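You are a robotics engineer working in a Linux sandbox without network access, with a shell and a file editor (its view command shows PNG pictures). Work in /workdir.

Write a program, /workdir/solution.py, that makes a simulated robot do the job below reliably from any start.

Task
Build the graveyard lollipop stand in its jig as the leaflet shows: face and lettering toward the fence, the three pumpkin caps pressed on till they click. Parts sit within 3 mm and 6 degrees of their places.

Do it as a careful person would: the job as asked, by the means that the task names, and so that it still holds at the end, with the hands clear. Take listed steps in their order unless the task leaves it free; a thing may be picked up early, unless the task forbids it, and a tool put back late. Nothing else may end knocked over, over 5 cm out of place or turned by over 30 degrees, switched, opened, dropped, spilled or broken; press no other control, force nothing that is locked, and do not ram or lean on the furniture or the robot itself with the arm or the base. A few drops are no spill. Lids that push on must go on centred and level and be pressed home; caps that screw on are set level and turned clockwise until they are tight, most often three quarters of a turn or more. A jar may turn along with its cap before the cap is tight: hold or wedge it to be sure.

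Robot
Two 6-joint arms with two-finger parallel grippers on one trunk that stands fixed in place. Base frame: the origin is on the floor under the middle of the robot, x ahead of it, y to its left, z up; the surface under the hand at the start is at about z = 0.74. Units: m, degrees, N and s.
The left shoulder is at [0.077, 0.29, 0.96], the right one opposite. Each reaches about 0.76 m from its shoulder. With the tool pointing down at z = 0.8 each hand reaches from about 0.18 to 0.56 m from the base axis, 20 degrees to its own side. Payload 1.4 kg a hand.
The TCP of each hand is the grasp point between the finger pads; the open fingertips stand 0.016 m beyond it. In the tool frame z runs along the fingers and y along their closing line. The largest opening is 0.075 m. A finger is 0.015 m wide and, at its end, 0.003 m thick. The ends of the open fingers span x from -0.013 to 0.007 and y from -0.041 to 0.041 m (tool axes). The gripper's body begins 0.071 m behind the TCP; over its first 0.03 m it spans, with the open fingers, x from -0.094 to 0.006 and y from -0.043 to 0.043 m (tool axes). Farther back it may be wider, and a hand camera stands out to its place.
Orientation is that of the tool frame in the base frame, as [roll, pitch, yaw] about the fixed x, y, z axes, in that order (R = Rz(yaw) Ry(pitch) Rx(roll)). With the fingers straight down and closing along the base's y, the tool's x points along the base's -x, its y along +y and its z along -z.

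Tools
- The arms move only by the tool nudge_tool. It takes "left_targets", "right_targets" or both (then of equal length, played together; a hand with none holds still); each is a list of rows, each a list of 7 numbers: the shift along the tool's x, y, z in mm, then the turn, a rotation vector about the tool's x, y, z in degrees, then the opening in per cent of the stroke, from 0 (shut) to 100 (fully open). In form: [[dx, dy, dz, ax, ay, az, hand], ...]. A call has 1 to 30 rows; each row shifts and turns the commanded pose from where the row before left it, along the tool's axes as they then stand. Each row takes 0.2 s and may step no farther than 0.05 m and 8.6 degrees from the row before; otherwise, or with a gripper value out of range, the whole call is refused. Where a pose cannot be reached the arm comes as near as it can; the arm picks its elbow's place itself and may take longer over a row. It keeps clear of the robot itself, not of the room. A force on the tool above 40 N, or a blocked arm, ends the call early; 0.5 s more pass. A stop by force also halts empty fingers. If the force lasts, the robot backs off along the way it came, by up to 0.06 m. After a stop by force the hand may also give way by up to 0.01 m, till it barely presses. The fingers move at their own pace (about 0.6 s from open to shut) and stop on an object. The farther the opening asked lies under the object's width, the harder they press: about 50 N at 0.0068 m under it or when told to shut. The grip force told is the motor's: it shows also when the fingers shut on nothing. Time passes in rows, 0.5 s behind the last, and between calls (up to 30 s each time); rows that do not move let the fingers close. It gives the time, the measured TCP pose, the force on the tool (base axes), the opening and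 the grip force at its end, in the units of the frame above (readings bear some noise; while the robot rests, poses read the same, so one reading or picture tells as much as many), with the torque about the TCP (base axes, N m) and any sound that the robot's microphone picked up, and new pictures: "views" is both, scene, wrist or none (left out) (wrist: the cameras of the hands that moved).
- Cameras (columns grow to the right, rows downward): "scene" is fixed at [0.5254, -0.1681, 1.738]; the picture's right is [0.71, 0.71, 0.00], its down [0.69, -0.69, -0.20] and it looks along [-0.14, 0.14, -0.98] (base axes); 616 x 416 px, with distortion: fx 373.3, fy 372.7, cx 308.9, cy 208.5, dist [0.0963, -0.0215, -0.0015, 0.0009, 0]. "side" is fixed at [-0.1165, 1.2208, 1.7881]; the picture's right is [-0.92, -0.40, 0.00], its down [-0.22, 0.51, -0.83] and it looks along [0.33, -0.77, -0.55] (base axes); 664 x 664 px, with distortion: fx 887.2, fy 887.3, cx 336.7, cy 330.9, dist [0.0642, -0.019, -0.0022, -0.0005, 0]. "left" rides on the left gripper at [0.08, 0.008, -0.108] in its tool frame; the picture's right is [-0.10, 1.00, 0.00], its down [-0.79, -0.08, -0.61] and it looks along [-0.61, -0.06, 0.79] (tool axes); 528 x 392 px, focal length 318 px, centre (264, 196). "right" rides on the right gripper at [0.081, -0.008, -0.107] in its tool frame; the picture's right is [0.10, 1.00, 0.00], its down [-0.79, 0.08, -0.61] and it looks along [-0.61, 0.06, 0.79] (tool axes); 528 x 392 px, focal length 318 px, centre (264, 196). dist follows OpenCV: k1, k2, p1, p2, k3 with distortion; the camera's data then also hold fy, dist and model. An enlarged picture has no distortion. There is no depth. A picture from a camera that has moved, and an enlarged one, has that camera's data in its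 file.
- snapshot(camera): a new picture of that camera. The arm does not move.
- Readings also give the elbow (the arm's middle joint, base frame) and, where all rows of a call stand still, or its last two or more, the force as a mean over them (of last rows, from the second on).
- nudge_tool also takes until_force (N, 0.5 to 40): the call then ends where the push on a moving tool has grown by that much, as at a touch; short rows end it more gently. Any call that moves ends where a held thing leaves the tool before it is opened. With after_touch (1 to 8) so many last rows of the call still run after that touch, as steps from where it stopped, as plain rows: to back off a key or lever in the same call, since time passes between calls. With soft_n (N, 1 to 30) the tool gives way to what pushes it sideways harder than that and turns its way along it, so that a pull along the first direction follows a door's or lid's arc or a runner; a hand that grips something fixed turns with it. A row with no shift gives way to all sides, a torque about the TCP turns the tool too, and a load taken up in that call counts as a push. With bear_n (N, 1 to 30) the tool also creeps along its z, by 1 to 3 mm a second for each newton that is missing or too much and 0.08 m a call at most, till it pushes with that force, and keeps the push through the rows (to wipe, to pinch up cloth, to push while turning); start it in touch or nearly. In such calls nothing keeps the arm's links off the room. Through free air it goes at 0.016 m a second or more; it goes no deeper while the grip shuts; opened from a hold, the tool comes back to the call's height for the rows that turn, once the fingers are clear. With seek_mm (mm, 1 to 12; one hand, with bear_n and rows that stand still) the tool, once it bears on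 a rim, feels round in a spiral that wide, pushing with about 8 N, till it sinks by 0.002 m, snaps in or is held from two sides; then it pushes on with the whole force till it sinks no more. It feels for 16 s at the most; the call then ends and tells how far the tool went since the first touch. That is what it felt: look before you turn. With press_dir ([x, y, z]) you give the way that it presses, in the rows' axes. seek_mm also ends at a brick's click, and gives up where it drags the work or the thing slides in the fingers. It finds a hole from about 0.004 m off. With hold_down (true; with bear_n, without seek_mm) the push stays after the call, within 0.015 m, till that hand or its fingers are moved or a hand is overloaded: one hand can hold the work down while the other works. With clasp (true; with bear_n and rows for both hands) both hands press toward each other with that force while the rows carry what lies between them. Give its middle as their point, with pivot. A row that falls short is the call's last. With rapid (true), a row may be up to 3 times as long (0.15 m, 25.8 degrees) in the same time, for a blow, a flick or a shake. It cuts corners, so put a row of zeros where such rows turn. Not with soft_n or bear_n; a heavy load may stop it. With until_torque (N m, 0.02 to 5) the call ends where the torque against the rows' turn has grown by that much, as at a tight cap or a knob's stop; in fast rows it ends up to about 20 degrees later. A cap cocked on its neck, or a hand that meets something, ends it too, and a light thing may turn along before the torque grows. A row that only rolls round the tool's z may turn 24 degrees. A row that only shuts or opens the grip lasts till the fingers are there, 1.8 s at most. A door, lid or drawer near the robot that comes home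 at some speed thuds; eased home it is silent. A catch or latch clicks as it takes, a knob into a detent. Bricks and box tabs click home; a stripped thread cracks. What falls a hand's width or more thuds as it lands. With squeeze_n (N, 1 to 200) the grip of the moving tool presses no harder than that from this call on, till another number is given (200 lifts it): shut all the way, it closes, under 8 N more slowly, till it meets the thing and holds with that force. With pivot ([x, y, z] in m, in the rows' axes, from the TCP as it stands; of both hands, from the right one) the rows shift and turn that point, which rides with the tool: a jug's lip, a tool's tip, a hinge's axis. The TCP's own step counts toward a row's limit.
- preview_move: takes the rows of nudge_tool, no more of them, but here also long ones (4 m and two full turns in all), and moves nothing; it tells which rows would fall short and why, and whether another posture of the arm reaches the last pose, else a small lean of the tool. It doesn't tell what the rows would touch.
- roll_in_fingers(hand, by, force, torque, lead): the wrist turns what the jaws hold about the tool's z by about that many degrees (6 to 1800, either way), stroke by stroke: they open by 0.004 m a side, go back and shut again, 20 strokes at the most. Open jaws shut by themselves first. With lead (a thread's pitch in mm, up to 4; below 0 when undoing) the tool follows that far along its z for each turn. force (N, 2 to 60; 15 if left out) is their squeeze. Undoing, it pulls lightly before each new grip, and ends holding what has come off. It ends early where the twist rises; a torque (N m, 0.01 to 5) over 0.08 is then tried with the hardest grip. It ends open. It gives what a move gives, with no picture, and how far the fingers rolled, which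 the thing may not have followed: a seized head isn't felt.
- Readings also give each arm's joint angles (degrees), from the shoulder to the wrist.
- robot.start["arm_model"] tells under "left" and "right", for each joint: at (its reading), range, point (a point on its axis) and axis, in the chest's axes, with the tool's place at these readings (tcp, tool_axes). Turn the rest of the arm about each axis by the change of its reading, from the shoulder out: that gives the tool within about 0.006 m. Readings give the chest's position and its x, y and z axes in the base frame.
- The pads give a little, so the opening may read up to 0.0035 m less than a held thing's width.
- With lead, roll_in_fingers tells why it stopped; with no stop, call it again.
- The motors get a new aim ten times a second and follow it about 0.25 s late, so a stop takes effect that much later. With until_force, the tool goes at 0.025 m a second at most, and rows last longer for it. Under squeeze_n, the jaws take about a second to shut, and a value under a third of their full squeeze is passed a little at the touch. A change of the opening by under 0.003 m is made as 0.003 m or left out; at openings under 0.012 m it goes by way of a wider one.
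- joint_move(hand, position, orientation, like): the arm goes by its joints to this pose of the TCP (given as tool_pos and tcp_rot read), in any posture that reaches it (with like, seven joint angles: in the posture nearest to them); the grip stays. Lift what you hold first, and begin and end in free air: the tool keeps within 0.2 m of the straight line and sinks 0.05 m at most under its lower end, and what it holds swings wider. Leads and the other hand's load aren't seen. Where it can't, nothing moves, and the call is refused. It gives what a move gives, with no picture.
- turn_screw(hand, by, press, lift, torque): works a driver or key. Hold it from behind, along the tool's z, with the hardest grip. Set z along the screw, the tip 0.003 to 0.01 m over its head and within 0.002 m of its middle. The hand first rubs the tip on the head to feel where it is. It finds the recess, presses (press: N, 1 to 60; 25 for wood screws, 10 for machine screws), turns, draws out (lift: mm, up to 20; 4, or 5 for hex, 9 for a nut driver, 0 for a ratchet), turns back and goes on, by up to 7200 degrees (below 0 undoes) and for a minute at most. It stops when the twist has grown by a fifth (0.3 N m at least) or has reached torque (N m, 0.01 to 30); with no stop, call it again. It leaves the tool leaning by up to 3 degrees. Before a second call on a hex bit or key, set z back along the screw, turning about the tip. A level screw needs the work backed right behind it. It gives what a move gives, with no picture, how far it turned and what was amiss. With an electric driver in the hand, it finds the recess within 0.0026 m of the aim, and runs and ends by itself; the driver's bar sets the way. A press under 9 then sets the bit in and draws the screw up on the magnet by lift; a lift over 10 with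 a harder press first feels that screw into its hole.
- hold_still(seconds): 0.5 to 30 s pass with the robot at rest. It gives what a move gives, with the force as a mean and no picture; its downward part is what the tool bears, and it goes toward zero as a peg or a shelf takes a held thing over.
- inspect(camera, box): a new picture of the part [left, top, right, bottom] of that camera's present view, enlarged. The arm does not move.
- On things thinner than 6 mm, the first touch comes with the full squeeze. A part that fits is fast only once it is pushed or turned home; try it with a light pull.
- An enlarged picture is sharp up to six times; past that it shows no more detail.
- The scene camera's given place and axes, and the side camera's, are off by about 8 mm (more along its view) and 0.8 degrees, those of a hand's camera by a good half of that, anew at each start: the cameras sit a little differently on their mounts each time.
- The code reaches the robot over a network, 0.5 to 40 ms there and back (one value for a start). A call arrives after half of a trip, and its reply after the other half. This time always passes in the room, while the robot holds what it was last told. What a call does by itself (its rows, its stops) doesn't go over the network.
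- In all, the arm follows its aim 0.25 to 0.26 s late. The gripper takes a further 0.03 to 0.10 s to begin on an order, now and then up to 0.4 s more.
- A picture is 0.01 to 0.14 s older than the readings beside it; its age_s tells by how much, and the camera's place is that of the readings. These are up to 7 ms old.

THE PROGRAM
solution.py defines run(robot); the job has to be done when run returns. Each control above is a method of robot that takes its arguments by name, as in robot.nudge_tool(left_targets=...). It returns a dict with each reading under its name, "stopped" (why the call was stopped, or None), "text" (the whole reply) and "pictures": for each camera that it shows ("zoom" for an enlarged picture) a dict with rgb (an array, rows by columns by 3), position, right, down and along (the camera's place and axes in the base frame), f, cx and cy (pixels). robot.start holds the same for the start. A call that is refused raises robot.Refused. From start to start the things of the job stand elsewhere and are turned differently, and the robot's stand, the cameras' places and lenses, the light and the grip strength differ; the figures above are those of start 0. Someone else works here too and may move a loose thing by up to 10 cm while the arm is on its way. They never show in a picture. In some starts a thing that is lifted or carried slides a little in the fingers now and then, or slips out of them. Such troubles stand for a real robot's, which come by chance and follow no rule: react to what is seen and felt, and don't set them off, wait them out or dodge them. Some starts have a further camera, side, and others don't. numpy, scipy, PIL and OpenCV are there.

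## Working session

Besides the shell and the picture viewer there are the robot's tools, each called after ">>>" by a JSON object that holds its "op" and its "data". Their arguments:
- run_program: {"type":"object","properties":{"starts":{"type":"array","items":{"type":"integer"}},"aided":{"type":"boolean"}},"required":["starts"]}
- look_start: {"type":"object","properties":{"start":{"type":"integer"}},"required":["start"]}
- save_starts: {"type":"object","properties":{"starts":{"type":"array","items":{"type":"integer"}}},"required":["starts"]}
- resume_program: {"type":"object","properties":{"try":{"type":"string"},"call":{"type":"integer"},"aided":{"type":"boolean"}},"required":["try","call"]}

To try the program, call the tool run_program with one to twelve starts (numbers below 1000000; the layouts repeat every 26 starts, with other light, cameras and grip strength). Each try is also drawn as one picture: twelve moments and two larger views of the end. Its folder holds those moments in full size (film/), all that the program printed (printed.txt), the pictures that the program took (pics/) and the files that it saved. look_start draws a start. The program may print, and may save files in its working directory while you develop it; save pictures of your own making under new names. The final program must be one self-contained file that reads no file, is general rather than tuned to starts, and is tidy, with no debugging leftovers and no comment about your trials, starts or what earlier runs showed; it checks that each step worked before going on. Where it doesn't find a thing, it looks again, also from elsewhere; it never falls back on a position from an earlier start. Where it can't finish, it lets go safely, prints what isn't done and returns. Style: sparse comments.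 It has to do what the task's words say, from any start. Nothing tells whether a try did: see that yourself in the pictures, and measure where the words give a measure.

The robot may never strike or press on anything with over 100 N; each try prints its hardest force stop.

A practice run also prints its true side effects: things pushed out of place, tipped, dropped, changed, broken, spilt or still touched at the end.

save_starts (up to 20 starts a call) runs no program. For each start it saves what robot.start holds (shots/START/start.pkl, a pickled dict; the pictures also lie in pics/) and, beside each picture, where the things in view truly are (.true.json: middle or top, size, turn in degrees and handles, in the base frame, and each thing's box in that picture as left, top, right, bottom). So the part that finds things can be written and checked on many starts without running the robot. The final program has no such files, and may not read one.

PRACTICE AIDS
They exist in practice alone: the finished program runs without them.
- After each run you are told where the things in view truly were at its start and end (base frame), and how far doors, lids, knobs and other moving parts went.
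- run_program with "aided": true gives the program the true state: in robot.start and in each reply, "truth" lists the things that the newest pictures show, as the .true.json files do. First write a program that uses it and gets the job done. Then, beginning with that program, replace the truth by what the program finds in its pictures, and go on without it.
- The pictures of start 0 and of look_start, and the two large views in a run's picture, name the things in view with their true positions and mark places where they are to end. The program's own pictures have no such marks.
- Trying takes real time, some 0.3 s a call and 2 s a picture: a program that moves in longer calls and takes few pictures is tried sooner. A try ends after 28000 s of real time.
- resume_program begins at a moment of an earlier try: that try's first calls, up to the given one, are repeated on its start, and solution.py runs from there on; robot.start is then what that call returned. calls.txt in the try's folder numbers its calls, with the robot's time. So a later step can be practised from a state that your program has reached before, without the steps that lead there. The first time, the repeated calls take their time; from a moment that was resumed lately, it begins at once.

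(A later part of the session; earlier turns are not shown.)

```bash
cd /workdir && cat src/70_plan.py
```

```text
# ------------------------------------------------------------------- grips

APPROACH, LIFT, HOVER = 0.045, 0.022, 0.004
PICK_PLAY, RELEASE_PLAY = 0.014, 0.008
HANDS_APART = 0.003
TIGHT_FITS = (0.009, 0.5 * MM), (0.006, -1.5 * MM), (0.006, -3.5 * MM)
ROUND = np.arange(0, 360, 15)


def flat(edges, faces):
    """Pinches across a flat part's edges (z, width, cost) and on its faces (y, z, cost)."""
    return ([((0, 0, z), rz(90), width, cost) for z, width, cost in edges]
            + [((0, side * y, z), rz(0), 9, cost) for y, z, cost in faces for side in {1, 1 - 2 * bool(y)}])


# Per kind: pinches (middle, frame whose x is the closing line, width, cost) and the turns that leave it the same.
PINCHES = {
    'pegged': (flat([(120, 58, 0.8), (121, 22, 0.6), (28, 27, 0.2)], [(24, 108, 0.6), (33, 72, 0.6), (0, 35, 0)]), (0, 180)),
    'forked': (flat([(120, 58, 0.8), (120, 18, 0.6), (73, 25, 0.6)], [(24, 108, 0.3), (33, 72, 0.3), (0, 125, 0.3), (9, 25, 0.3)]), (0, 180)),
    'ghost': (flat([(67, 36, 0.2), (71, 36, 0.3), (15, 43, 0.3)], [(0, 75, 0.1), (11, 15, 0.1)])
              + [((0, 0, 71), rx(-skew) @ rz(90 - skew), 37, 0.3 + skew / 40) for skew in (4, 8, 12)], (0,)),
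    'round': (flat([(24, 44, 0), (33, 44, 0.2)], [(0, 48, 0.1), (12, 25, 0.1)]), (0,)),
    'pointed': (flat([(25, 44, 0), (35, 44, 0.2)], [(0, 52, 0.1), (12, 25, 0.1)]), (0,)),
    'cross': (flat([(64, 16, 0.3), (49, 44, 0.1), (26, 16, 0)], [(0, 62, 0.1), (14, 49, 0.1)]), (0,)),
    'post': ([((0, 0, 12), rz(0), 15, 0), ((0, 0, 17), rz(0), 15, 0.1), ((0, 0, 33), rz(0), 8, 0.5), ((0, 0, -8), rz(0), 9.6, 0.7)], ROUND),
    'rail': ([((0, y, 4.5), axes, width, abs(y) / 80 + cost) for y in (0, 25, 50, 75, 95, 115)
              for axes, width, cost in ((rz(0), 20, 0), (ry(90), 9, 0.4))], (0, 180)),
    'cap': ([((0, 0, 9), rz(0), 24, 0), ((0, 0, 12), rz(0), 24, 0.2)], ROUND),
}
for colour in STICK_HOLES:
    PINCHES[colour] = ([((0, 0, 90), ry(lean), 26, 0.3 + lean / 100) for lean in (0, 25, 50)]
                       + [((0, 0, z), rz(0), 4, 0.9 - z / 100) for z in (15, 30, 45, 57)], ROUND)

# Round parts may also be pinched askew: stretch of the axis, width, and whether the part then swings into line.
STRETCHES = {'post': [(5, 18, 15, True), (28, 37, 8, True)], 'cap': [(8, 11, 24, True)],
             **{colour: [(6, 66, 4, True), (89.5, 89.5, 26, False)] for colour in STICK_HOLES}}


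class Grip:
    """A hand's hold on a part: the tool's pose in the part's frame, and how much wider the fingers come."""

    def __init__(self, arm, pose, width, play=PICK_PLAY, settled=None):
        self.arm, self.pose, self.width, self.play = arm, pose, width, play
        self.settled = pose if settled is None else settled


@functools.lru_cache(None)
def pinches_for(kind):
    """Tool poses in the part's frame (by pinch and turn), widths and costs."""
    pinches, turns = PINCHES[kind]
    flip, about, depth = grid((0, 180) if len(turns) < 3 else (0,), np.arange(0, 360, 10), (2.0, 7.0, 11.0, 13.0))
    poses = np.concatenate([frame(None, np.array(middle) * MM) @ axes @ rx(about) @ rz(flip - 90) @ shift(z=-depth * MM)
                            for middle, axes, _, _ in pinches])
    widths = np.repeat([pinch[2] * MM for pinch in pinches], len(depth))
    costs = np.concatenate([pinch[3] + 0.008 * (depth - 2) ** 2 + 0.6 * (depth > 12) for pinch in pinches])
    part = [Thing(kind, np.eye(4))]
    good = gap_to_things(hand_at(poses, widths), HAND[:, 3], part) > -0.8 * MM
    for back in (0, 0.012, 0.025, APPROACH):
        good &= gap_to_things(hand_at(poses @ shift(z=-back), widths + RELEASE_PLAY), HAND[:, 3], part) > 2.5 * MM
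    return rz(turns) @ poses[good, None], widths[good], costs[good]


def closing_bearing(tools):
    return np.arctan2(tools[..., 1, 1], tools[..., 0, 1]) / DEG


def crowding(gap, least):
    return np.where(gap > least, 2.0 * np.exp(-np.abs(gap - least) / (4 * MM)), np.inf)


def reach_costs(arm, tools, widths, things, rise, play, least=2.5 * MM):
    """Cost of each tool pose, with the way in along the fingers and the way up."""
    size = tools.shape[:-2]
    tools, widths = tools.reshape(-1, 4, 4), np.broadcast_to(widths, size).ravel()
    alive = np.arange(len(tools))
    strain, gap = np.zeros(len(tools)), np.full(len(tools), FAR)
    stations = [(0, 0, play), (0, APPROACH, play), (0, 0.015, play), (0, 0.03, play)]
    stations += [(h, 0, 0) for h in np.linspace(rise, 0, int(rise / 0.02) + 1, endpoint=False)]
    postures = []
    for up, back, _ in stations:
        q = np.full((len(tools), 6), np.nan)
        q[alive] = arm.inverse(shift(z=up) @ tools[alive] @ shift(z=-back))
        strain[alive] = np.maximum(strain[alive], arm.strain(q[alive]))
        alive = alive[np.isfinite(strain[alive])]
        postures.append(q)
    for q, (_, _, extra) in zip(postures, stations):
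        X = arm_at(arm, q[alive], np.minimum(widths[alive] + extra, WIDE))
        gap[alive] = np.minimum(gap[alive], gap_to_room(X, RADII, things))
        alive = alive[gap[alive] > least]
    return (strain + crowding(gap, least)).reshape(size)


def pick_costs(arm, kind, pose, things, lift=LIFT, among=slice(None), fit=(PICK_PLAY,)):
    """Cost, by pinch and turn, of taking a part that lies at the pose."""
    poses, widths, costs = (values[among] for values in pinches_for(kind))
    return reach_costs(arm, pose @ poses, widths[:, None], things, lift, *fit) + costs[:, None]


def held_costs(arm, poses, things, rise):
    """Cost of putting the held part at each of the poses."""
    return reach_costs(arm, poses @ inv(arm.grip), arm.span, things, rise, RELEASE_PLAY, -1.5 * MM)


def shunned(arm, poses, spurned):
    """Cost of grips that come from the same side as ones that have failed."""
    return sum(1.5 * (failed.arm is arm) * (angle(poses[..., :3, 2], failed.pose[:3, 2]) < 15) for failed in spurned)


def easiest_grip(rig, part, things, spurned=(), fit=(PICK_PLAY,)):
    """The cost and grip of the easiest way to take a part, whatever is to come after."""
    poses, widths, _ = pinches_for(part.kind)
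    costs = np.array([pick_costs(arm, part.kind, part.pose, things, fit=fit) + shunned(arm, poses, spurned)
                      for arm in rig.arms])
    hand, k, turn = np.unravel_index(costs.argmin(), costs.shape)
    return costs.min(), Grip(rig.arms[hand], poses[k, turn], widths[k], fit[0])


def stretched_grip(rig, part):
    """The best of all pinches, however skew or tight, on a round part that is hard to get at; or None."""
    things, axis, least, best = rig.loose(part), part.pose[:3, 2], 16.0, None
    for arm, (first, last, width, swings) in itertools.product(rig.arms, STRETCHES.get(part.kind, ())):
        toward = part.pose[:3, 3] - mount(arm.hand)
        bearing = np.arctan2(toward[1], toward[0]) / DEG
        # Yaw, tilt and roll; then, in mm, the spot on the axis, where it lies between the pads, and the play.
        low = np.array([bearing - 60, 0, -130, first, -2, -3, 4, 6])
        high = np.array([bearing + 60, 80, 130, last, 3.5, 3, 13.5, 30])
        x = RNG.uniform(low, high, (20000, 8))
        for spread in (0.08, 0.06, 0.04, 0.03, 0.02, 0.015, 0.01, 0.01, 0.005, 0):
            tools = tool_pose(*x[:, :3].T)
            tools[:, :3, 3] = apply(part.pose, x[:, 3:4] * MM * UP)
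            tools = tools @ shift(*-x[:, 4:7].T * MM)
            closing = tools[:, :3, 1]
            skew = np.abs(90 - angle(closing, axis))
            # The fingers shove the part along the bench, and so toward the edge of their pads, before they hold it.
            shove = np.einsum('nij,ni->nj', tools[:, :3, :3], closing * (1, 1, 0) if axis[2] > 0.7 else np.cross(axis, [UP]))
            drift = 2 * np.abs(shove / np.maximum(np.abs(shove[:, 1:2]), 0.1))
            q = arm.inverse(np.array([tools, tools @ shift(z=-0.012), tools @ shift(z=-0.035), shift(z=LIFT) @ tools]))
            cost = (arm.strain(q).max(0) + swings * (skew / 25) ** 2
                    + np.exp((x[:, 6] + drift[:, 2] - 13) / 2) + np.exp((x[:, 4] + drift[:, 0] - 4) / 1.5))
            keep = np.flatnonzero(cost < 9)[:1500]
            if not len(keep):
                break
            X = arm_at(arm, q[:, keep], (width + x[keep, 7]) * MM)
            room = np.min([gap_to_things(each, RADII, things) for each in X], 0)
            room = np.minimum(room, (X[..., 2] - RADII).min((0, 2)) - TABLE_Z + 3.5 * MM)
            own = np.min([gap_to_things(each, RADII, [part]) for each in X[:3]], 0)
            cost = cost[keep] + 2 * np.exp(1.3 - room / (1.5 * MM)) + 2 * np.exp(1.7 - own / (1.8 * MM))
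            order = keep[np.argsort(cost)[:25]]
            k = order[0]
            if cost.min() < least:
                R = frame((inv(tools[k]) @ part.pose)[:3, :3])
                R = swing(R[:3, 2], R[:3, 2] * (1, 1 - swings, 1)) @ R
                held = shift(x[k, 4] * MM, 0, x[k, 6] * MM) @ R @ shift(z=-x[k, 3] * MM)
                least, best = cost.min(), Grip(arm, inv(part.pose) @ tools[k], width * MM, x[k, 7] * MM, inv(held))
            x = np.repeat(x[order], 20, 0)
            x = np.clip(x + RNG.normal(0, spread, x.shape) * (high - low), low, high)
    print('      stretched', round(least, 1))  # dev
    return best


def hands_gap(old, new):
    """Gap between the hands as one takes over from the other."""
    back = shift(z=-np.array([0, 0.012, 0.025, APPROACH]))
    r = HAND[:, 3]
    return min(gap_to_spheres(hand_at(new.pose @ back, min(new.width + new.play, WIDE)), r, hand_at(old.pose, old.width), r).min(),
               gap_to_spheres(hand_at(old.pose @ back, old.width + RELEASE_PLAY), r, hand_at(new.pose, new.width), r).min())


class Planner:
    """Chooses how a part gets from where it is to a step's place: by one hand, or passed between them."""

    PASSING = 2.0

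    def __init__(self, rig, part, step):
        self.rig, self.part = rig, part
        self.rise = step.rise + 2 * HOVER
        self.turns = rz(PINCHES[part.kind][1])
        self.target = step.goal(rig.base.pose)
        self.poses, self.widths, self.costs = pinches_for(part.kind)
        self.things = rig.loose(part)
        tools = self.target @ self.poses
        self.placing = {arm: (reach_costs(arm, tools, self.widths[:, None], self.things, self.rise, RELEASE_PLAY)
                              + self.drawback(tools)).min(1) + 2 * self.costs for arm in rig.arms}
        self.easy = {arm: self.easy_poses(arm) for arm in rig.arms}

    def drawback(self, tools):
        """A leaning hand gives way as it presses a cap on; from skew fingers a lollipop tips into its hole's corner."""
        if self.part.kind in STICK_HOLES:
            return 1.2 * np.abs(np.sin(2 * closing_bearing(inv(self.target) @ tools) * DEG)) - 0.5
        return (self.part.kind == 'cap') * (angle(tools[..., :3, 2], -UP) / 28) ** 2

    def direct(self, arm):
        """Cost of placing the part as it is held, and the part's best turn for it."""
        turns = self.turns @ rz(-closing_bearing(inv(arm.grip))) if self.part.kind in STICK_HOLES else self.turns
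        poses = self.target @ turns
        costs = held_costs(arm, poses, self.things, self.rise) + self.drawback(poses @ inv(arm.grip))
        return costs.min(), turns[costs.argmin()]

    def easy_poses(self, arm, count=6000):
        """Easy tool poses between the arms."""
        tools = tool_pose(SIDE[arm.hand] * RNG.uniform(-20, 130, count), RNG.uniform(-10, 110, count), RNG.uniform(-180, 180, count))
        tools[:, :3, 3] = RNG.uniform((0.28, -0.12, 0.88), (0.5, 0.12, 1.02), (count, 3))
        return tools[arm.strain(arm.inverse(tools)) < 0.3]

    def meeting(self, old, new):
        """Cost of passing the part from one grip to another, and the giver's tool pose for it."""
        gap = hands_gap(old, new)
        if gap < HANDS_APART:
            return np.inf, None
        giver, taker = old.arm, new.arm
        gives = self.easy[giver]
        takes = gives @ inv(old.pose) @ new.pose
        cost = taker.strain(taker.inverse(takes)) + 3 * (gives[:, 2, 3] - 0.88)
        for k in np.argsort(cost)[:8]:
            if cost[k] > 1.5:
                break
            back = shift(z=-np.array([0, APPROACH]))
            qg, qt = giver.inverse(gives[k] @ back), taker.inverse(takes[k] @ back)
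            strain = giver.strain(qg).max() + taker.strain(qt).max()
            if strain < 1.5:
                G, T = arm_at(giver, qg, old.width), arm_at(taker, qt, WIDE)
                skin = apply(gives[k] @ inv(old.pose), SKINS[self.part.kind])[None]
                limbs = slice(len(HAND), None)
                room = min(gap_to_room(np.vstack([G, T]), RADII, self.things).min(),
                           gap_to_room(skin, np.zeros(skin.shape[1]), self.things)[0],
                           gap_to_spheres(G[:, limbs], RADII[limbs], T[0], RADII).min(),
                           gap_to_spheres(T[:, limbs], RADII[limbs], G[0], RADII).min())
                if room > 0.02:
                    return self.PASSING + strain + 1.5 * np.exp(-(gap - HANDS_APART) / (6 * MM)), gives[k]
        return np.inf, None

    def passes(self, old, costs, bound, most=3, patience=150):
        """The best ways to pass the part into a grip of the other hand: (cost, grip, giver's pose)."""
        facing = self.poses[..., :3, 2] @ old.pose[:3, 2]
        spacing = norm(self.poses[..., :3, 3] - old.pose[:3, 3], axis=-1)
        guess = costs[:, None] + 0.7 * (facing + 0.4) ** 2 + np.exp(-spacing / 0.03) + RNG.uniform(0, 0.5, facing.shape)
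        found = []
        for flat_index in np.argsort(guess, axis=None)[:patience]:
            k, turn = np.unravel_index(flat_index, guess.shape)
            if not costs[k] + self.PASSING < bound:
                continue
            new = Grip(self.rig.other(old.arm), self.poses[k, turn], self.widths[k])
            cost, pose = self.meeting(old, new)
            if np.isfinite(cost):
                found.append((cost + costs[k], new, pose))
                if len(found) == most:
                    break
        return sorted(found, key=lambda way: way[0])

    def onward(self, grip, bound=np.inf, twice=True):
        """The cheapest pass on the way from a grip to the place, or None."""
        ways = self.passes(grip, self.placing[self.rig.other(grip.arm)], bound)
        bound = min([bound] + [way[0] for way in ways])
        rest = self.placing[grip.arm].min() + self.PASSING
        if twice and rest + self.PASSING < bound:
            for cost, middle, pose in self.passes(grip, self.costs, bound - rest, 6, 300):
                then = self.passes(middle, self.placing[grip.arm], bound - cost, 2, 80)
                if then:
                    ways.append((cost + then[0][0], middle, pose))
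        return min(ways, key=lambda way: way[0], default=None)

    def pick(self, lift=LIFT, spurned=(), passing=True):
        """The cost and the first grip of the best way; the grip is None if there is no way."""
        least, best, starts = np.inf, None, []
        for arm in self.rig.arms:
            costs = pick_costs(arm, self.part.kind, self.part.pose, self.things, lift)
            costs += 0 if lift else self.drawback(self.part.pose @ self.poses)
            costs += shunned(arm, self.poses, spurned)
            for k in np.flatnonzero(np.isfinite(costs.min(1))):
                cost, grip = costs[k].min(), Grip(arm, self.poses[k, costs[k].argmin()], self.widths[k])
                starts.append((cost, grip))
                if cost + self.placing[arm][k] < least:
                    least, best = cost + self.placing[arm][k], grip
        starts.sort(key=lambda start: start[0])
        for twice in (False, True) if passing else ():
            tried = []
            for cost, grip in starts:
                if len(tried) > (3 if twice else 10) or cost + self.PASSING > least:
                    break
                if not any(old.arm is grip.arm and norm(twist(inv(old.pose) @ grip.pose) * (20, 20, 20, 1, 1, 1)) < 0.45
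                           for old in tried):
                    tried.append(grip)
                    way = self.onward(grip, least - cost, twice)
                    if way and cost + way[0] < least:
                        least, best = cost + way[0], grip
        return least, best

    def free_spots(self, count=4):
        """Roomy spots on the bench before the base."""
        x, y = grid(np.arange(-0.29, -0.14, 0.015), np.arange(-0.2, 0.33, 0.015))
        X = apply(self.rig.base.pose, np.c_[x, y, 0 * x]) * (1, 1, 0) + TABLE_Z * UP
        X = X[X[:, 0] > 0.24]
        size = self.part.shape.radius
        cost = 2 * norm(X[:, :2] - (0.33, 0), axis=1)
        for margin in (0.0, 0.025, 0.05):
            cost += 2 * (1 - gap_to_things(X[:, None], np.array([size + margin]), self.things) / FAR)
        spots = []
        for k in np.argsort(cost):
            if cost[k] < cost.min() + 2.5 and all(norm(X[k] - spot) > 0.05 for spot in spots):
                spots.append(X[k])
        return spots[:count]

    def ways_to_rest(self, arm, rests):
        """Cost, pose and height of release for the held part at the free spots, turned as in the rests."""
        options = []
        for spot, turn in itertools.product(self.free_spots(), rests):
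            rest = rested(self.part.kind, turn)
            rest = shift(*-apply(rest, self.part.shape.middle)[:2]) @ rest
            yaws = np.arange(0, 360, 20) if turn is not UPRIGHT or len(self.turns) < 3 else np.zeros(1)
            for drop in (0.0,) if turn is UPRIGHT else (0.0, 0.012, 0.03):
                poses = (frame(None, spot + drop * UP) @ rz(yaws) @ rest)[:, None] @ self.turns
                costs = held_costs(arm, poses, self.things, LIFT) + 80 * drop + 2 * (turn is not rests[0])
                options += [(row.min(), each[row.argmin()], drop) for row, each in zip(costs, poses) if np.isfinite(row.min())]
        return options

    def resting_place(self, arm):
        """Where to let go of the held part so that it can be taken up well from there; or None."""
        kind = self.part.kind
        options = self.ways_to_rest(arm, [turn for turn in LOOKS[kind][2] if turn is not UPRIGHT or kind not in RACK_PLACES])
        for lean in (70, 50, 25):
            options = options or self.ways_to_rest(arm, ry([lean, -lean, 180 - lean, lean - 180]))
        least, best = np.inf, None
        for cost, pose, drop in sorted(options, key=lambda option: option[0])[:30]:
            then = 6.0
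            for hand, placing in self.placing.items():
                among = np.argsort(placing)[:np.isfinite(placing).sum()]
                among = among[::len(among) // 70 + 1]
                then = min(then, (pick_costs(hand, kind, shift(z=-drop) @ pose, self.things, among=among).min(1) + placing[among])
                           .min(initial=np.inf))
            if cost + then < least:
                least, best = cost + then, pose
        return best
```

```bash
cd /workdir && cat src/80_job.py
```

```text
# ---------------------------------------------------------------- handling

SQUEEZE, SEATING, PRESSES = 40, 4, (10, 17, 23, 29, 34)
LETTERING = {'round': (26, 50), 'pointed': (26, 50), 'cross': (43, 55), 'ghost': (55, 81)}


def surround(part, pad=0.012):
    return apply(part.pose, box_points(part.shape.low - pad, part.shape.high + pad))


def skin_of(part):
    return apply(part.pose, SKINS[part.kind][::4])


def faces_back(part, views, blockers):
    """Whether the views show the part's lettering, or its blank side, the other way round than its pose has it."""
    y, z = np.meshgrid(np.arange(-15, 15, 0.5), np.arange(*LETTERING[part.kind], 0.5))
    most, wrong = 900 if part.racked else 400, False
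    for view in views:
        origin = view.eye.pose[:3, 3]
        side = np.sign(apply(inv(part.pose), origin)[0])
        X = apply(part.pose, np.stack([4.5 * side + 0 * y, y, z], -1) * MM)
        uv = view.project(X)
        area = cv2.contourArea(uv[[0, 0, -1, -1], [0, -1, -1, 0]].astype(np.float32))
        covered = hidden(origin, X[::4, ::4].reshape(-1, 3), [*blockers, *view.eye.blockers]).mean()
        if area > most and view.shows(uv).all() and covered < 0.05:
            strokes = cv2.morphologyEx(sample(view.logs, uv).mean(2), cv2.MORPH_BLACKHAT, np.ones((17, 17), np.uint8))
            darkness = np.percentile(strokes, 92)
            most, wrong = area, darkness < 0.16 if side < 0 else darkness > 0.25
            print('      strokes', part.kind, side, round(area), np.percentile(strokes, 92))  # dev
    return wrong


class Hands:
    """Looking at parts, and taking, passing, setting down and inserting them."""

    def __init__(self, rig, survey):
        self.rig, self.survey = rig, survey

    # Seeing

    def views_of(self, arm, X):
        """The hand camera's picture, and an enlarged one of the points X."""
        view = self.rig.look(arm)
        close = self.rig.enlarge(arm.hand, view, X)
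        return [view, close] if close else [view]

    def base_views(self, arm, X):
        """Views whose camera pose is corrected by what they show of the base."""
        rig, views = self.rig, self.views_of(arm, X)
        sight(views[0].eye, rig.base.shape, rig.base.pose, views, rig.blockers(rig.base))
        return views

    def vantage(self, arm, X, distances, unlike=(), but=(), elevation=45, keep_off=()):
        """A posture whose camera sees the points X well, from another side than the directions unlike."""
        rig, other, middle = self.rig, self.rig.other(arm), X.mean(0)
        q = np.vstack([rig.vantages(arm, middle, span, count, (-25, 75))
                       for span, count in ((distances, 2500), ((distances[1], 0.5), 800))])
        lenses = (arm.forward(q) @ arm.lens)[:, :3, 3]
        rays = unit(lenses - middle)
        cost = (arm.strain(q) + ((angle(rays, UP) - 90 + elevation) / 30) ** 2 + 7 * norm(lenses - middle, axis=1)
                + 0.7 * norm((q - arm.q) * LEVER, axis=1))
        for ray in unlike:
            cost += 3 * (rays @ unit(ray)) ** 4
        free = []
        for batch in np.array_split(np.argsort(cost), len(q) // 200 + 1):
            batch = batch[rig.clearance(arm, q[batch], WIDE, apart=0.015) > 0.015]
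            for posture in keep_off:
                batch = batch[gap_to_spheres(*arm.spheres(q[batch], WIDE), *other.spheres(posture)) > 0.02]
            free += list(batch)
            if len(free) > 100:
                break
        if not free:
            raise Trouble('no place to look from')
        spheres = arm_at(other, keep_off[0] if len(keep_off) else other.q, other.width)
        blockers = rig.blockers(*but)
        return q[min(free[:150], key=lambda k: cost[k] + 6 * (shaded(lenses[k], X, spheres, RADII)
                                                             | hidden(lenses[k], X, blockers)).mean())]

    def watch(self, arm, *where, **how):
        self.rig.set_opening(arm, WIDE)
        self.rig.move(arm, self.vantage(arm, *where, **how))

    def nearer_arm(self, point):
        return min(self.rig.arms, key=lambda arm: norm(point - mount(arm.hand)))

    def fit(self, part, guess, views, least=0.5):
        """Sets a resting part's pose from the views if they show it."""
        fit = Fit(part.shape, guess, views, self.rig.blockers(part))
        if fit.support < least or fit.points < 25:
            return None
        part.put(fit.pose)
        return fit

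    def expect(self, part, guess, views, least=0.5):
        if not self.fit(part, guess, views, least):
            part.lost = True
            raise Trouble(f'the {part.kind} is not where it was')

    def resting(self, part, mm, turn):
        return Guess(part.pose, (mm, mm, 2.0), (2, 2, turn), frame(None, apply(part.pose, part.shape.middle)))

    def seated(self, part):
        return Guess(part.pose, (1, 1, 1), (3, 3, 1.5), part.pose)

    def examine(self, part, in_place=False):
        """Looks at a resting part from two sides and settles how it lies. Returns the views."""
        rig, kind, skin = self.rig, part.kind, skin_of(part)
        arm, at = self.nearer_arm(skin.mean(0)), apply(part.pose, anchor(kind))
        views, rays, poses, blockers = [], [], [part.pose], rig.blockers(part)
        for elevation in (58, 40):
            self.watch(arm, skin, (0.2, 0.3), rays, [part], elevation)
            views += self.views_of(arm, surround(part, 0.02))
            rays.append(views[-1].eye.pose[:3, 3] - skin.mean(0))
        if not (part.racked or in_place):
            x, y = grid(*[np.arange(-0.02, 0.0201, 0.002)] * 2)
            supports = self.survey.supports()
            spots = at + np.c_[x, y, 0 * x]
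            spots[:, 2] = part.pose[2, 3] if kind == 'rail' and not part.handled else ground_level(spots, supports)
            found = likely_poses(part, views[0], spots, blockers, LOOKS[kind][2], count=4)
            poses += [draped(kind, pose, supports) for pose in found]
        fit = best_fit(part, poses, views, blockers, (4, 4, 2), (4, 4, 4))
        if not fit:
            part.lost = True
            self.survey.phantoms += [] if in_place else [(kind, at)]
            raise Trouble(f'the {kind} is not where it seemed to be')
        part.put(fit.pose)
        if kind in LETTERING and faces_back(part, views, blockers):
            part.put(part.pose @ rz(180))
        return views

    def find_held(self, arm, views):
        """Measures how the part sits in the fingers, where it may have slid."""
        self.check_hold(arm)
        part, pose, best = arm.held, arm.held.pose, None
        for mm, degrees, particles in ((1.5, 2.5, 1500), (5, 8, 1500), (10, 20, 3000), (12, 45, 8000)):
            guess = Guess(pose, (mm, 1.5, mm), (2 + degrees / 4, degrees, 2 + degrees / 4), arm.pose)
            blockers = self.rig.blockers(part)
            fit = Fit(part.shape, guess, views, blockers, search(part.shape, guess, views, blockers, particles))
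            if fit.points >= 25 and fit.support > (best.support + 0.04 if best else 0.45):
                best = fit
            if best and best.support > 0.76 - degrees / 100:
                break
        if not best:
            raise Trouble(f'the {part.kind} is not to be made out in the hand')
        part.pose, arm.grip = best.pose, inv(arm.pose) @ best.pose

    def check_hold(self, arm):
        if arm.width < max(min(0.4 * arm.span, arm.span - 0.0035), 0.0008):
            part, arm.held = arm.held, None
            part.lost = part.slipped = True
            raise Trouble(f'the {part.kind} has slipped out')

    # Taking and letting go

    def pick(self, part, grip, views, lift=LIFT):
        """Takes a part that has been examined in the views."""
        close = self.stand_off(part, grip)
        self.expect(part, self.resting(part, 3, 2), close, 0.4)
        self.expect(part, self.resting(part, 2, 2), views + close)
        self.close_in(part, grip)
        if grip.arm.q[2] < 55 and self.fit(part, self.resting(part, 1.5, 1), self.own_views(grip.arm, part), 0.7):
            self.rig.settle(grip.arm, part.pose @ grip.pose, 0.8 * MM, 2, fade=1.2)
        self.take(part, grip)
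        if lift:
            self.rig.line(grip.arm, shift(z=lift) @ grip.arm.pose, 0.005)
            self.check_hold(grip.arm)

    def stand_off(self, part, grip):
        """Brings the hand before its grip and returns its views."""
        rig, arm = self.rig, grip.arm
        q = arm.inverse(part.pose @ grip.pose @ shift(z=-APPROACH))
        if not np.isfinite(q).all():
            raise Trouble(f'the {part.kind} is out of reach')
        roomy = rig.clearance(arm, q[None], WIDE, apart=0 if rig.other(arm).held else -1)[0] > 0.008
        rig.set_opening(arm, WIDE if roomy else grip.width + grip.play)
        rig.move(arm, q)
        return self.own_views(arm, part)

    def own_views(self, arm, part):
        """Views whose camera pose is taken as read, so that the part is placed relative to the hand."""
        views = self.views_of(arm, surround(part, 0.006))
        views[0].eye.guess = Guess(views[0].eye.pose)
        return views

    def close_in(self, part, grip):
        rig, arm, tool = self.rig, grip.arm, part.pose @ grip.pose
        rig.set_opening(arm, grip.width + grip.play)
        rig.settle(arm, tool @ shift(z=-APPROACH), 3 * MM, 1)
        rig.settle(arm, tool @ shift(z=-0.02), 1.0 * MM, 2)
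        rig.settle(arm, tool, 0.8 * MM, 2, fade=1.2)

    def take(self, part, grip):
        rig, arm, tool = self.rig, grip.arm, part.pose @ grip.pose
        off = twist(inv(tool) @ arm.pose) * (1, 0, 1, 0, 1, 0)
        rig.set_opening(arm, 0, squeeze_n=SQUEEZE)
        rig.wait()
        self.trace('shut', off[:3], arm.pose, tool, arm)
        askew = grip.settled is not grip.pose
        if not max(grip.width - 0.0045, 0.001) < arm.width < grip.width + (0.009 if askew else 0.003):
            self.let_go(arm, grip.width + grip.play)
            raise Trouble(f'no proper hold of the {part.kind}')
        giver = rig.other(arm)
        arm.held, arm.grip, arm.span = part, inv(grip.settled @ motion(off)), grip.width
        part.racked, part.handled = False, True
        if giver.held:
            giver.held = None
            self.let_go(giver, giver.span + RELEASE_PLAY)
        part.put(arm.pose @ arm.grip)

    def let_go(self, arm, opening, loaded=True):
        """Takes the load off the fingers, opens them and draws back along them."""
        rig = self.rig
        if loaded:
            rig.line(arm, arm.pose)
        tool, arm.held = arm.pose, None
        rig.set_opening(arm, opening + 0.002)
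        rig.settle(arm, tool, 1.5 * MM, 1, fade=1.0)
        rig.line(arm, tool @ shift(z=-APPROACH), 0.006)

    def show(self, arm, pose):
        """Holds the part before the other hand's camera and measures the grip. Returns the views."""
        part, watcher = arm.held, self.rig.other(arm)
        self.rig.move(arm, arm.inverse(pose))
        self.check_hold(arm)
        skin = skin_of(part)
        self.watch(watcher, skin, (0.18, 0.26), [(arm.pose @ arm.lens)[:3, 3] - skin.mean(0)], [part], 35)
        views = self.views_of(arm, surround(part)) + self.views_of(watcher, surround(part))
        self.find_held(arm, views)
        return views

    def present(self, arm, planner):
        """Shows the part in an easy pose that is near the hand's own."""
        poses = planner.easy[arm]
        poses = poses[np.argsort(norm(twist(inv(arm.pose) @ poses) * (3, 3, 3, 1, 1, 1), axis=1))[:40]]
        room = self.rig.clearance(arm, arm.inverse(poses), apart=-1)
        self.show(arm, poses[np.minimum(room, 0.02).argmax()])

    def hand_over(self, grip, pose):
        """Passes the part into the grip, unless it has slid too far for that. Returns the arm that holds it."""
        giver = self.rig.other(grip.arm)
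        part, before = giver.held, giver.grip
        views = self.show(giver, pose)
        if hands_gap(giver.hold(), grip) < 0 or norm(twist(inv(before) @ giver.grip)[3:]) > 8 * DEG:
            return giver
        before = giver.grip
        close = self.stand_off(part, grip)
        self.find_held(giver, close)
        if norm(twist(inv(before) @ giver.grip) * (1, 1, 1, 0.04, 0.04, 0.04)) > 0.006:
            return giver
        self.find_held(giver, views + close)
        self.close_in(part, grip)
        self.take(part, grip)
        return grip.arm

    def set_down(self, arm, planner):
        """Puts the held part on a free piece of the bench."""
        rig, part = self.rig, arm.held
        pose = planner.resting_place(arm)
        if pose is None:
            raise Trouble(f'nowhere to put the {part.kind} down')
        tool = pose @ inv(arm.grip)
        rig.move(arm, arm.inverse(shift(z=LIFT) @ tool))
        self.check_hold(arm)
        rig.settle(arm, shift(z=0.004) @ tool)
        rig.line(arm, shift(z=-0.003) @ tool, 0.0015, fade=0.6)
        self.trace('down', 0, part.pose, pose, arm)
        self.let_go(arm, arm.span + RELEASE_PLAY)
        part.put(shift(z=TABLE_Z - apply(pose, np.vstack(part.shape.corners))[:, 2].min()) @ pose)

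    # Inserting

    def mouth(self, step, goal):
        """Points round the spot where the part enters."""
        shape = SHAPES[step.kind]
        half = np.array([0.008, 0.112 if step.kind == 'rail' else min(shape.high[1], 0.016)])
        z = step.rise + shape.low[2]
        return apply(goal, box_points((*-half, z + 0.001), (*half, z + 0.02)))

    def stereo(self, step, X):
        """Both hands' views of the points X, tied to the base and to the parts that the step builds on."""
        views = [view for arm in self.rig.arms for view in self.base_views(arm, X)]
        for under in step.on:
            fit = self.fit(under.part, self.seated(under.part), views)
            if fit and len(step.on) == 1:
                for eye, pose in fit.eyes.items():
                    eye.guess = Guess(pose, 0.3, 0.03)
        return views

    def attend(self, arm, step, goal, anew=False):
        """Sets the other hand to watch the spot where the held part enters, out of this arm's way."""
        watcher = self.rig.other(arm)
        tools = goal @ shift(z=np.array([step.rise + HOVER, step.rise / 2, 0])) @ inv(arm.grip)
        keep_off = arm.inverse(np.concatenate([tools, tools[-1:] @ shift(z=-APPROACH)]))
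        if np.isnan(keep_off[2]).any():
            raise Trouble(f'the place of the {step.kind} is out of reach')
        pushes = np.linspace(0, PRESSES[-1] if step.kind == 'cap' else 2 * SEATING, 5)[1:, None]
        keep_off = np.vstack([keep_off, keep_off[2] + pushes * arm.lean(keep_off[2], goal[:3, 3])])
        X, skin = self.mouth(step, goal), SKINS[step.kind]
        foot = skin[skin[:, 2] < skin[:, 2].min() + 0.016][::3]
        if step.kind in STICK_HOLES:
            foot = np.stack(grid((-6, 0, 6), (-6, 0, 6), np.arange(0, 70, 12)), 1) * MM
        foot = apply(goal @ shift(z=step.rise + HOVER), foot)
        lenses = [tools[0] @ arm.lens] + [watcher.pose @ watcher.lens] * anew
        self.watch(watcher, np.vstack([X, foot]), (0.18, 0.32), [lens[:3, 3] - X.mean(0) for lens in lenses], [arm.held], 40,
                   keep_off[np.isfinite(keep_off).all(1)])

    def insert(self, arm, step, turn):
        """Lines the held part up over its place and lowers it; tells whether it went home."""
        rig, part = self.rig, arm.held

        def goal():
            return step.goal(rig.base.pose) @ turn

        def tool(height):
            return goal() @ shift(z=height) @ inv(arm.grip)

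        q = arm.inverse(np.array([tool(step.rise + height) for height in (0.016, 0.008)]))
        if np.isnan(q).any(1).all():
            raise Trouble(f'the place of the {part.kind} is out of reach')
        rig.move(arm, q[np.isnan(q).any(1).argmin()])
        self.check_hold(arm)
        X = self.mouth(step, goal())
        tip = np.array([0, 0, part.shape.low[2]])
        for radius in (1.5, 2.5, 3.5, 4.5):
            self.attend(arm, step, goal(), radius > 1.5)
            for _ in range(5):
                before = arm.grip
                self.find_held(arm, self.stereo(step, X))
                slid = norm(twist(inv(before) @ arm.grip) * (1, 1, 1, 0.04, 0.04, 0.04)) > 0.003
                if slid and np.isinf(held_costs(arm, goal()[None], rig.loose(), step.rise + HOVER)[0]):
                    return False
                off = apply(inv(goal()) @ part.pose, tip) - tip
                self.trace('hover', off, part.pose, goal(), arm)
                if norm(off[:2]) < 1.4 * MM and off[2] < step.rise + 2 * HOVER:
                    break
                rig.settle(arm, tool(step.rise + HOVER), 0.4 * MM)
            if self.lower(arm, step, goal(), radius * MM):
                return True
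            rig.line(arm, tool(step.rise + HOVER), 0.004)
            rig.settle(arm, tool(step.rise + HOVER))
        raise Trouble(f'the {part.kind} does not go in')

    def trace(self, *what):
        pass

    def lower(self, arm, step, goal, radius):
        """Lowers the held part along the goal's axis, circling where it catches; tells whether it is down."""
        rig, part = self.rig, arm.held

        def height():
            return (inv(goal) @ part.pose)[2, 3]

        def tool(level):
            return goal @ shift(z=level) @ inv(arm.grip)

        catches = 0
        rig.clicked = False
        while catches < 3:
            before = height()
            level = max(before - 0.009, -0.005)
            rig.line(arm, tool(level), 0.0015, fade=0.4)
            self.trace('lower', level, part.pose, goal, arm)
            if height() < (0.005 if step.kind == 'cap' else 0.0015):
                break
            if height() > before - 0.002:
                caught = height()
                self.circle(arm, tool(caught), radius, 0.007 + 0.003 * catches)
                self.trace('circle', caught, part.pose, goal, arm)
                catches += 1 if height() < caught - 0.002 else 2
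        if step.kind == 'cap' and height() < step.rise - 0.002:
            self.press_home(arm, step)
            return True
        return height() < 0.004 and (inv(goal) @ self.push(arm, SEATING))[2, 3] < 0.003

    def circle(self, arm, tool, radius, sink):
        """A spiral out and back about the tool pose, under a downward push that is spent after sinking so far."""
        t = np.linspace(0, 1, 56)
        r, a = radius * np.interp(t, (0, 0.8, 1), (0.2, 1, 0)), t * 14 * np.pi
        path = arm.inverse(shift(r * np.cos(a), r * np.sin(a)) @ tool)
        if np.isnan(path).any():
            raise Trouble('out of reach')
        lean = arm.lean(arm.q, apply(arm.held.pose, (0, 0, arm.held.shape.low[2])))
        lean *= sink / (arm.pose[2, 3] - arm.forward(arm.q + lean)[2, 3])
        self.rig.follow(arm, path + lean * np.interp(t, (0, 0.05, 0.9, 1), (0.3, 1, 1, 0.3))[:, None], 1.0, 0.4)

    def push(self, arm, force):
        """Pushes the held part straight down and eases off again. Returns the part's pose under the push."""
        q, rows = arm.q, int(force / 3) + 2
        ramp = np.linspace(0, force, rows + 1)[1:, None]
        with contextlib.suppress(Trouble):
            self.rig.follow(arm, q + ramp * arm.lean(q, arm.held.pose[:3, 3]), 0.7, 0.4)
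        self.trace('push', force, arm.pose, arm.pose, arm)
        pushed, eased = arm.held.pose, q + (arm.q - q) * SEATING / force
        self.rig.follow(arm, np.linspace(arm.commanded, eased, rows // 2 + 2)[1:], 0.7, 0.8)
        return pushed

    def press_home(self, arm, step):
        for force in PRESSES:
            if not self.rig.clicked:
                self.push(arm, force)
        step.clicked |= self.rig.clicked

    def plumb(self, arm, step):
        """Stands a lollipop upright in its hole, where it has play, and lets it come to rest between the fingers."""
        rig, part, ball = self.rig, arm.held, anchor(step.kind)
        for moves_left in (3, 2, 1, 0):
            self.find_held(arm, self.stereo(step, surround(part, 0.004)))
            top, goal = apply(part.pose, ball), apply(step.goal(rig.base.pose), ball + MM * UP)
            self.trace('plumb', top - goal, part.pose, step.goal(rig.base.pose), arm)
            if norm((top - goal) * (1, 1, 0.3)) < 0.7 * MM or not moves_left:
                break
            rig.line(arm, shift(*goal) @ swing(part.pose[:3, 2], UP) @ shift(*-top) @ arm.pose, 0.001)
        rig.send(arm, np.array([arm.aim] * 4), squeeze_n=3)
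        arm.held = None
        rig.set_opening(arm, arm.width + 0.0032)
        rig.wait(2)
```

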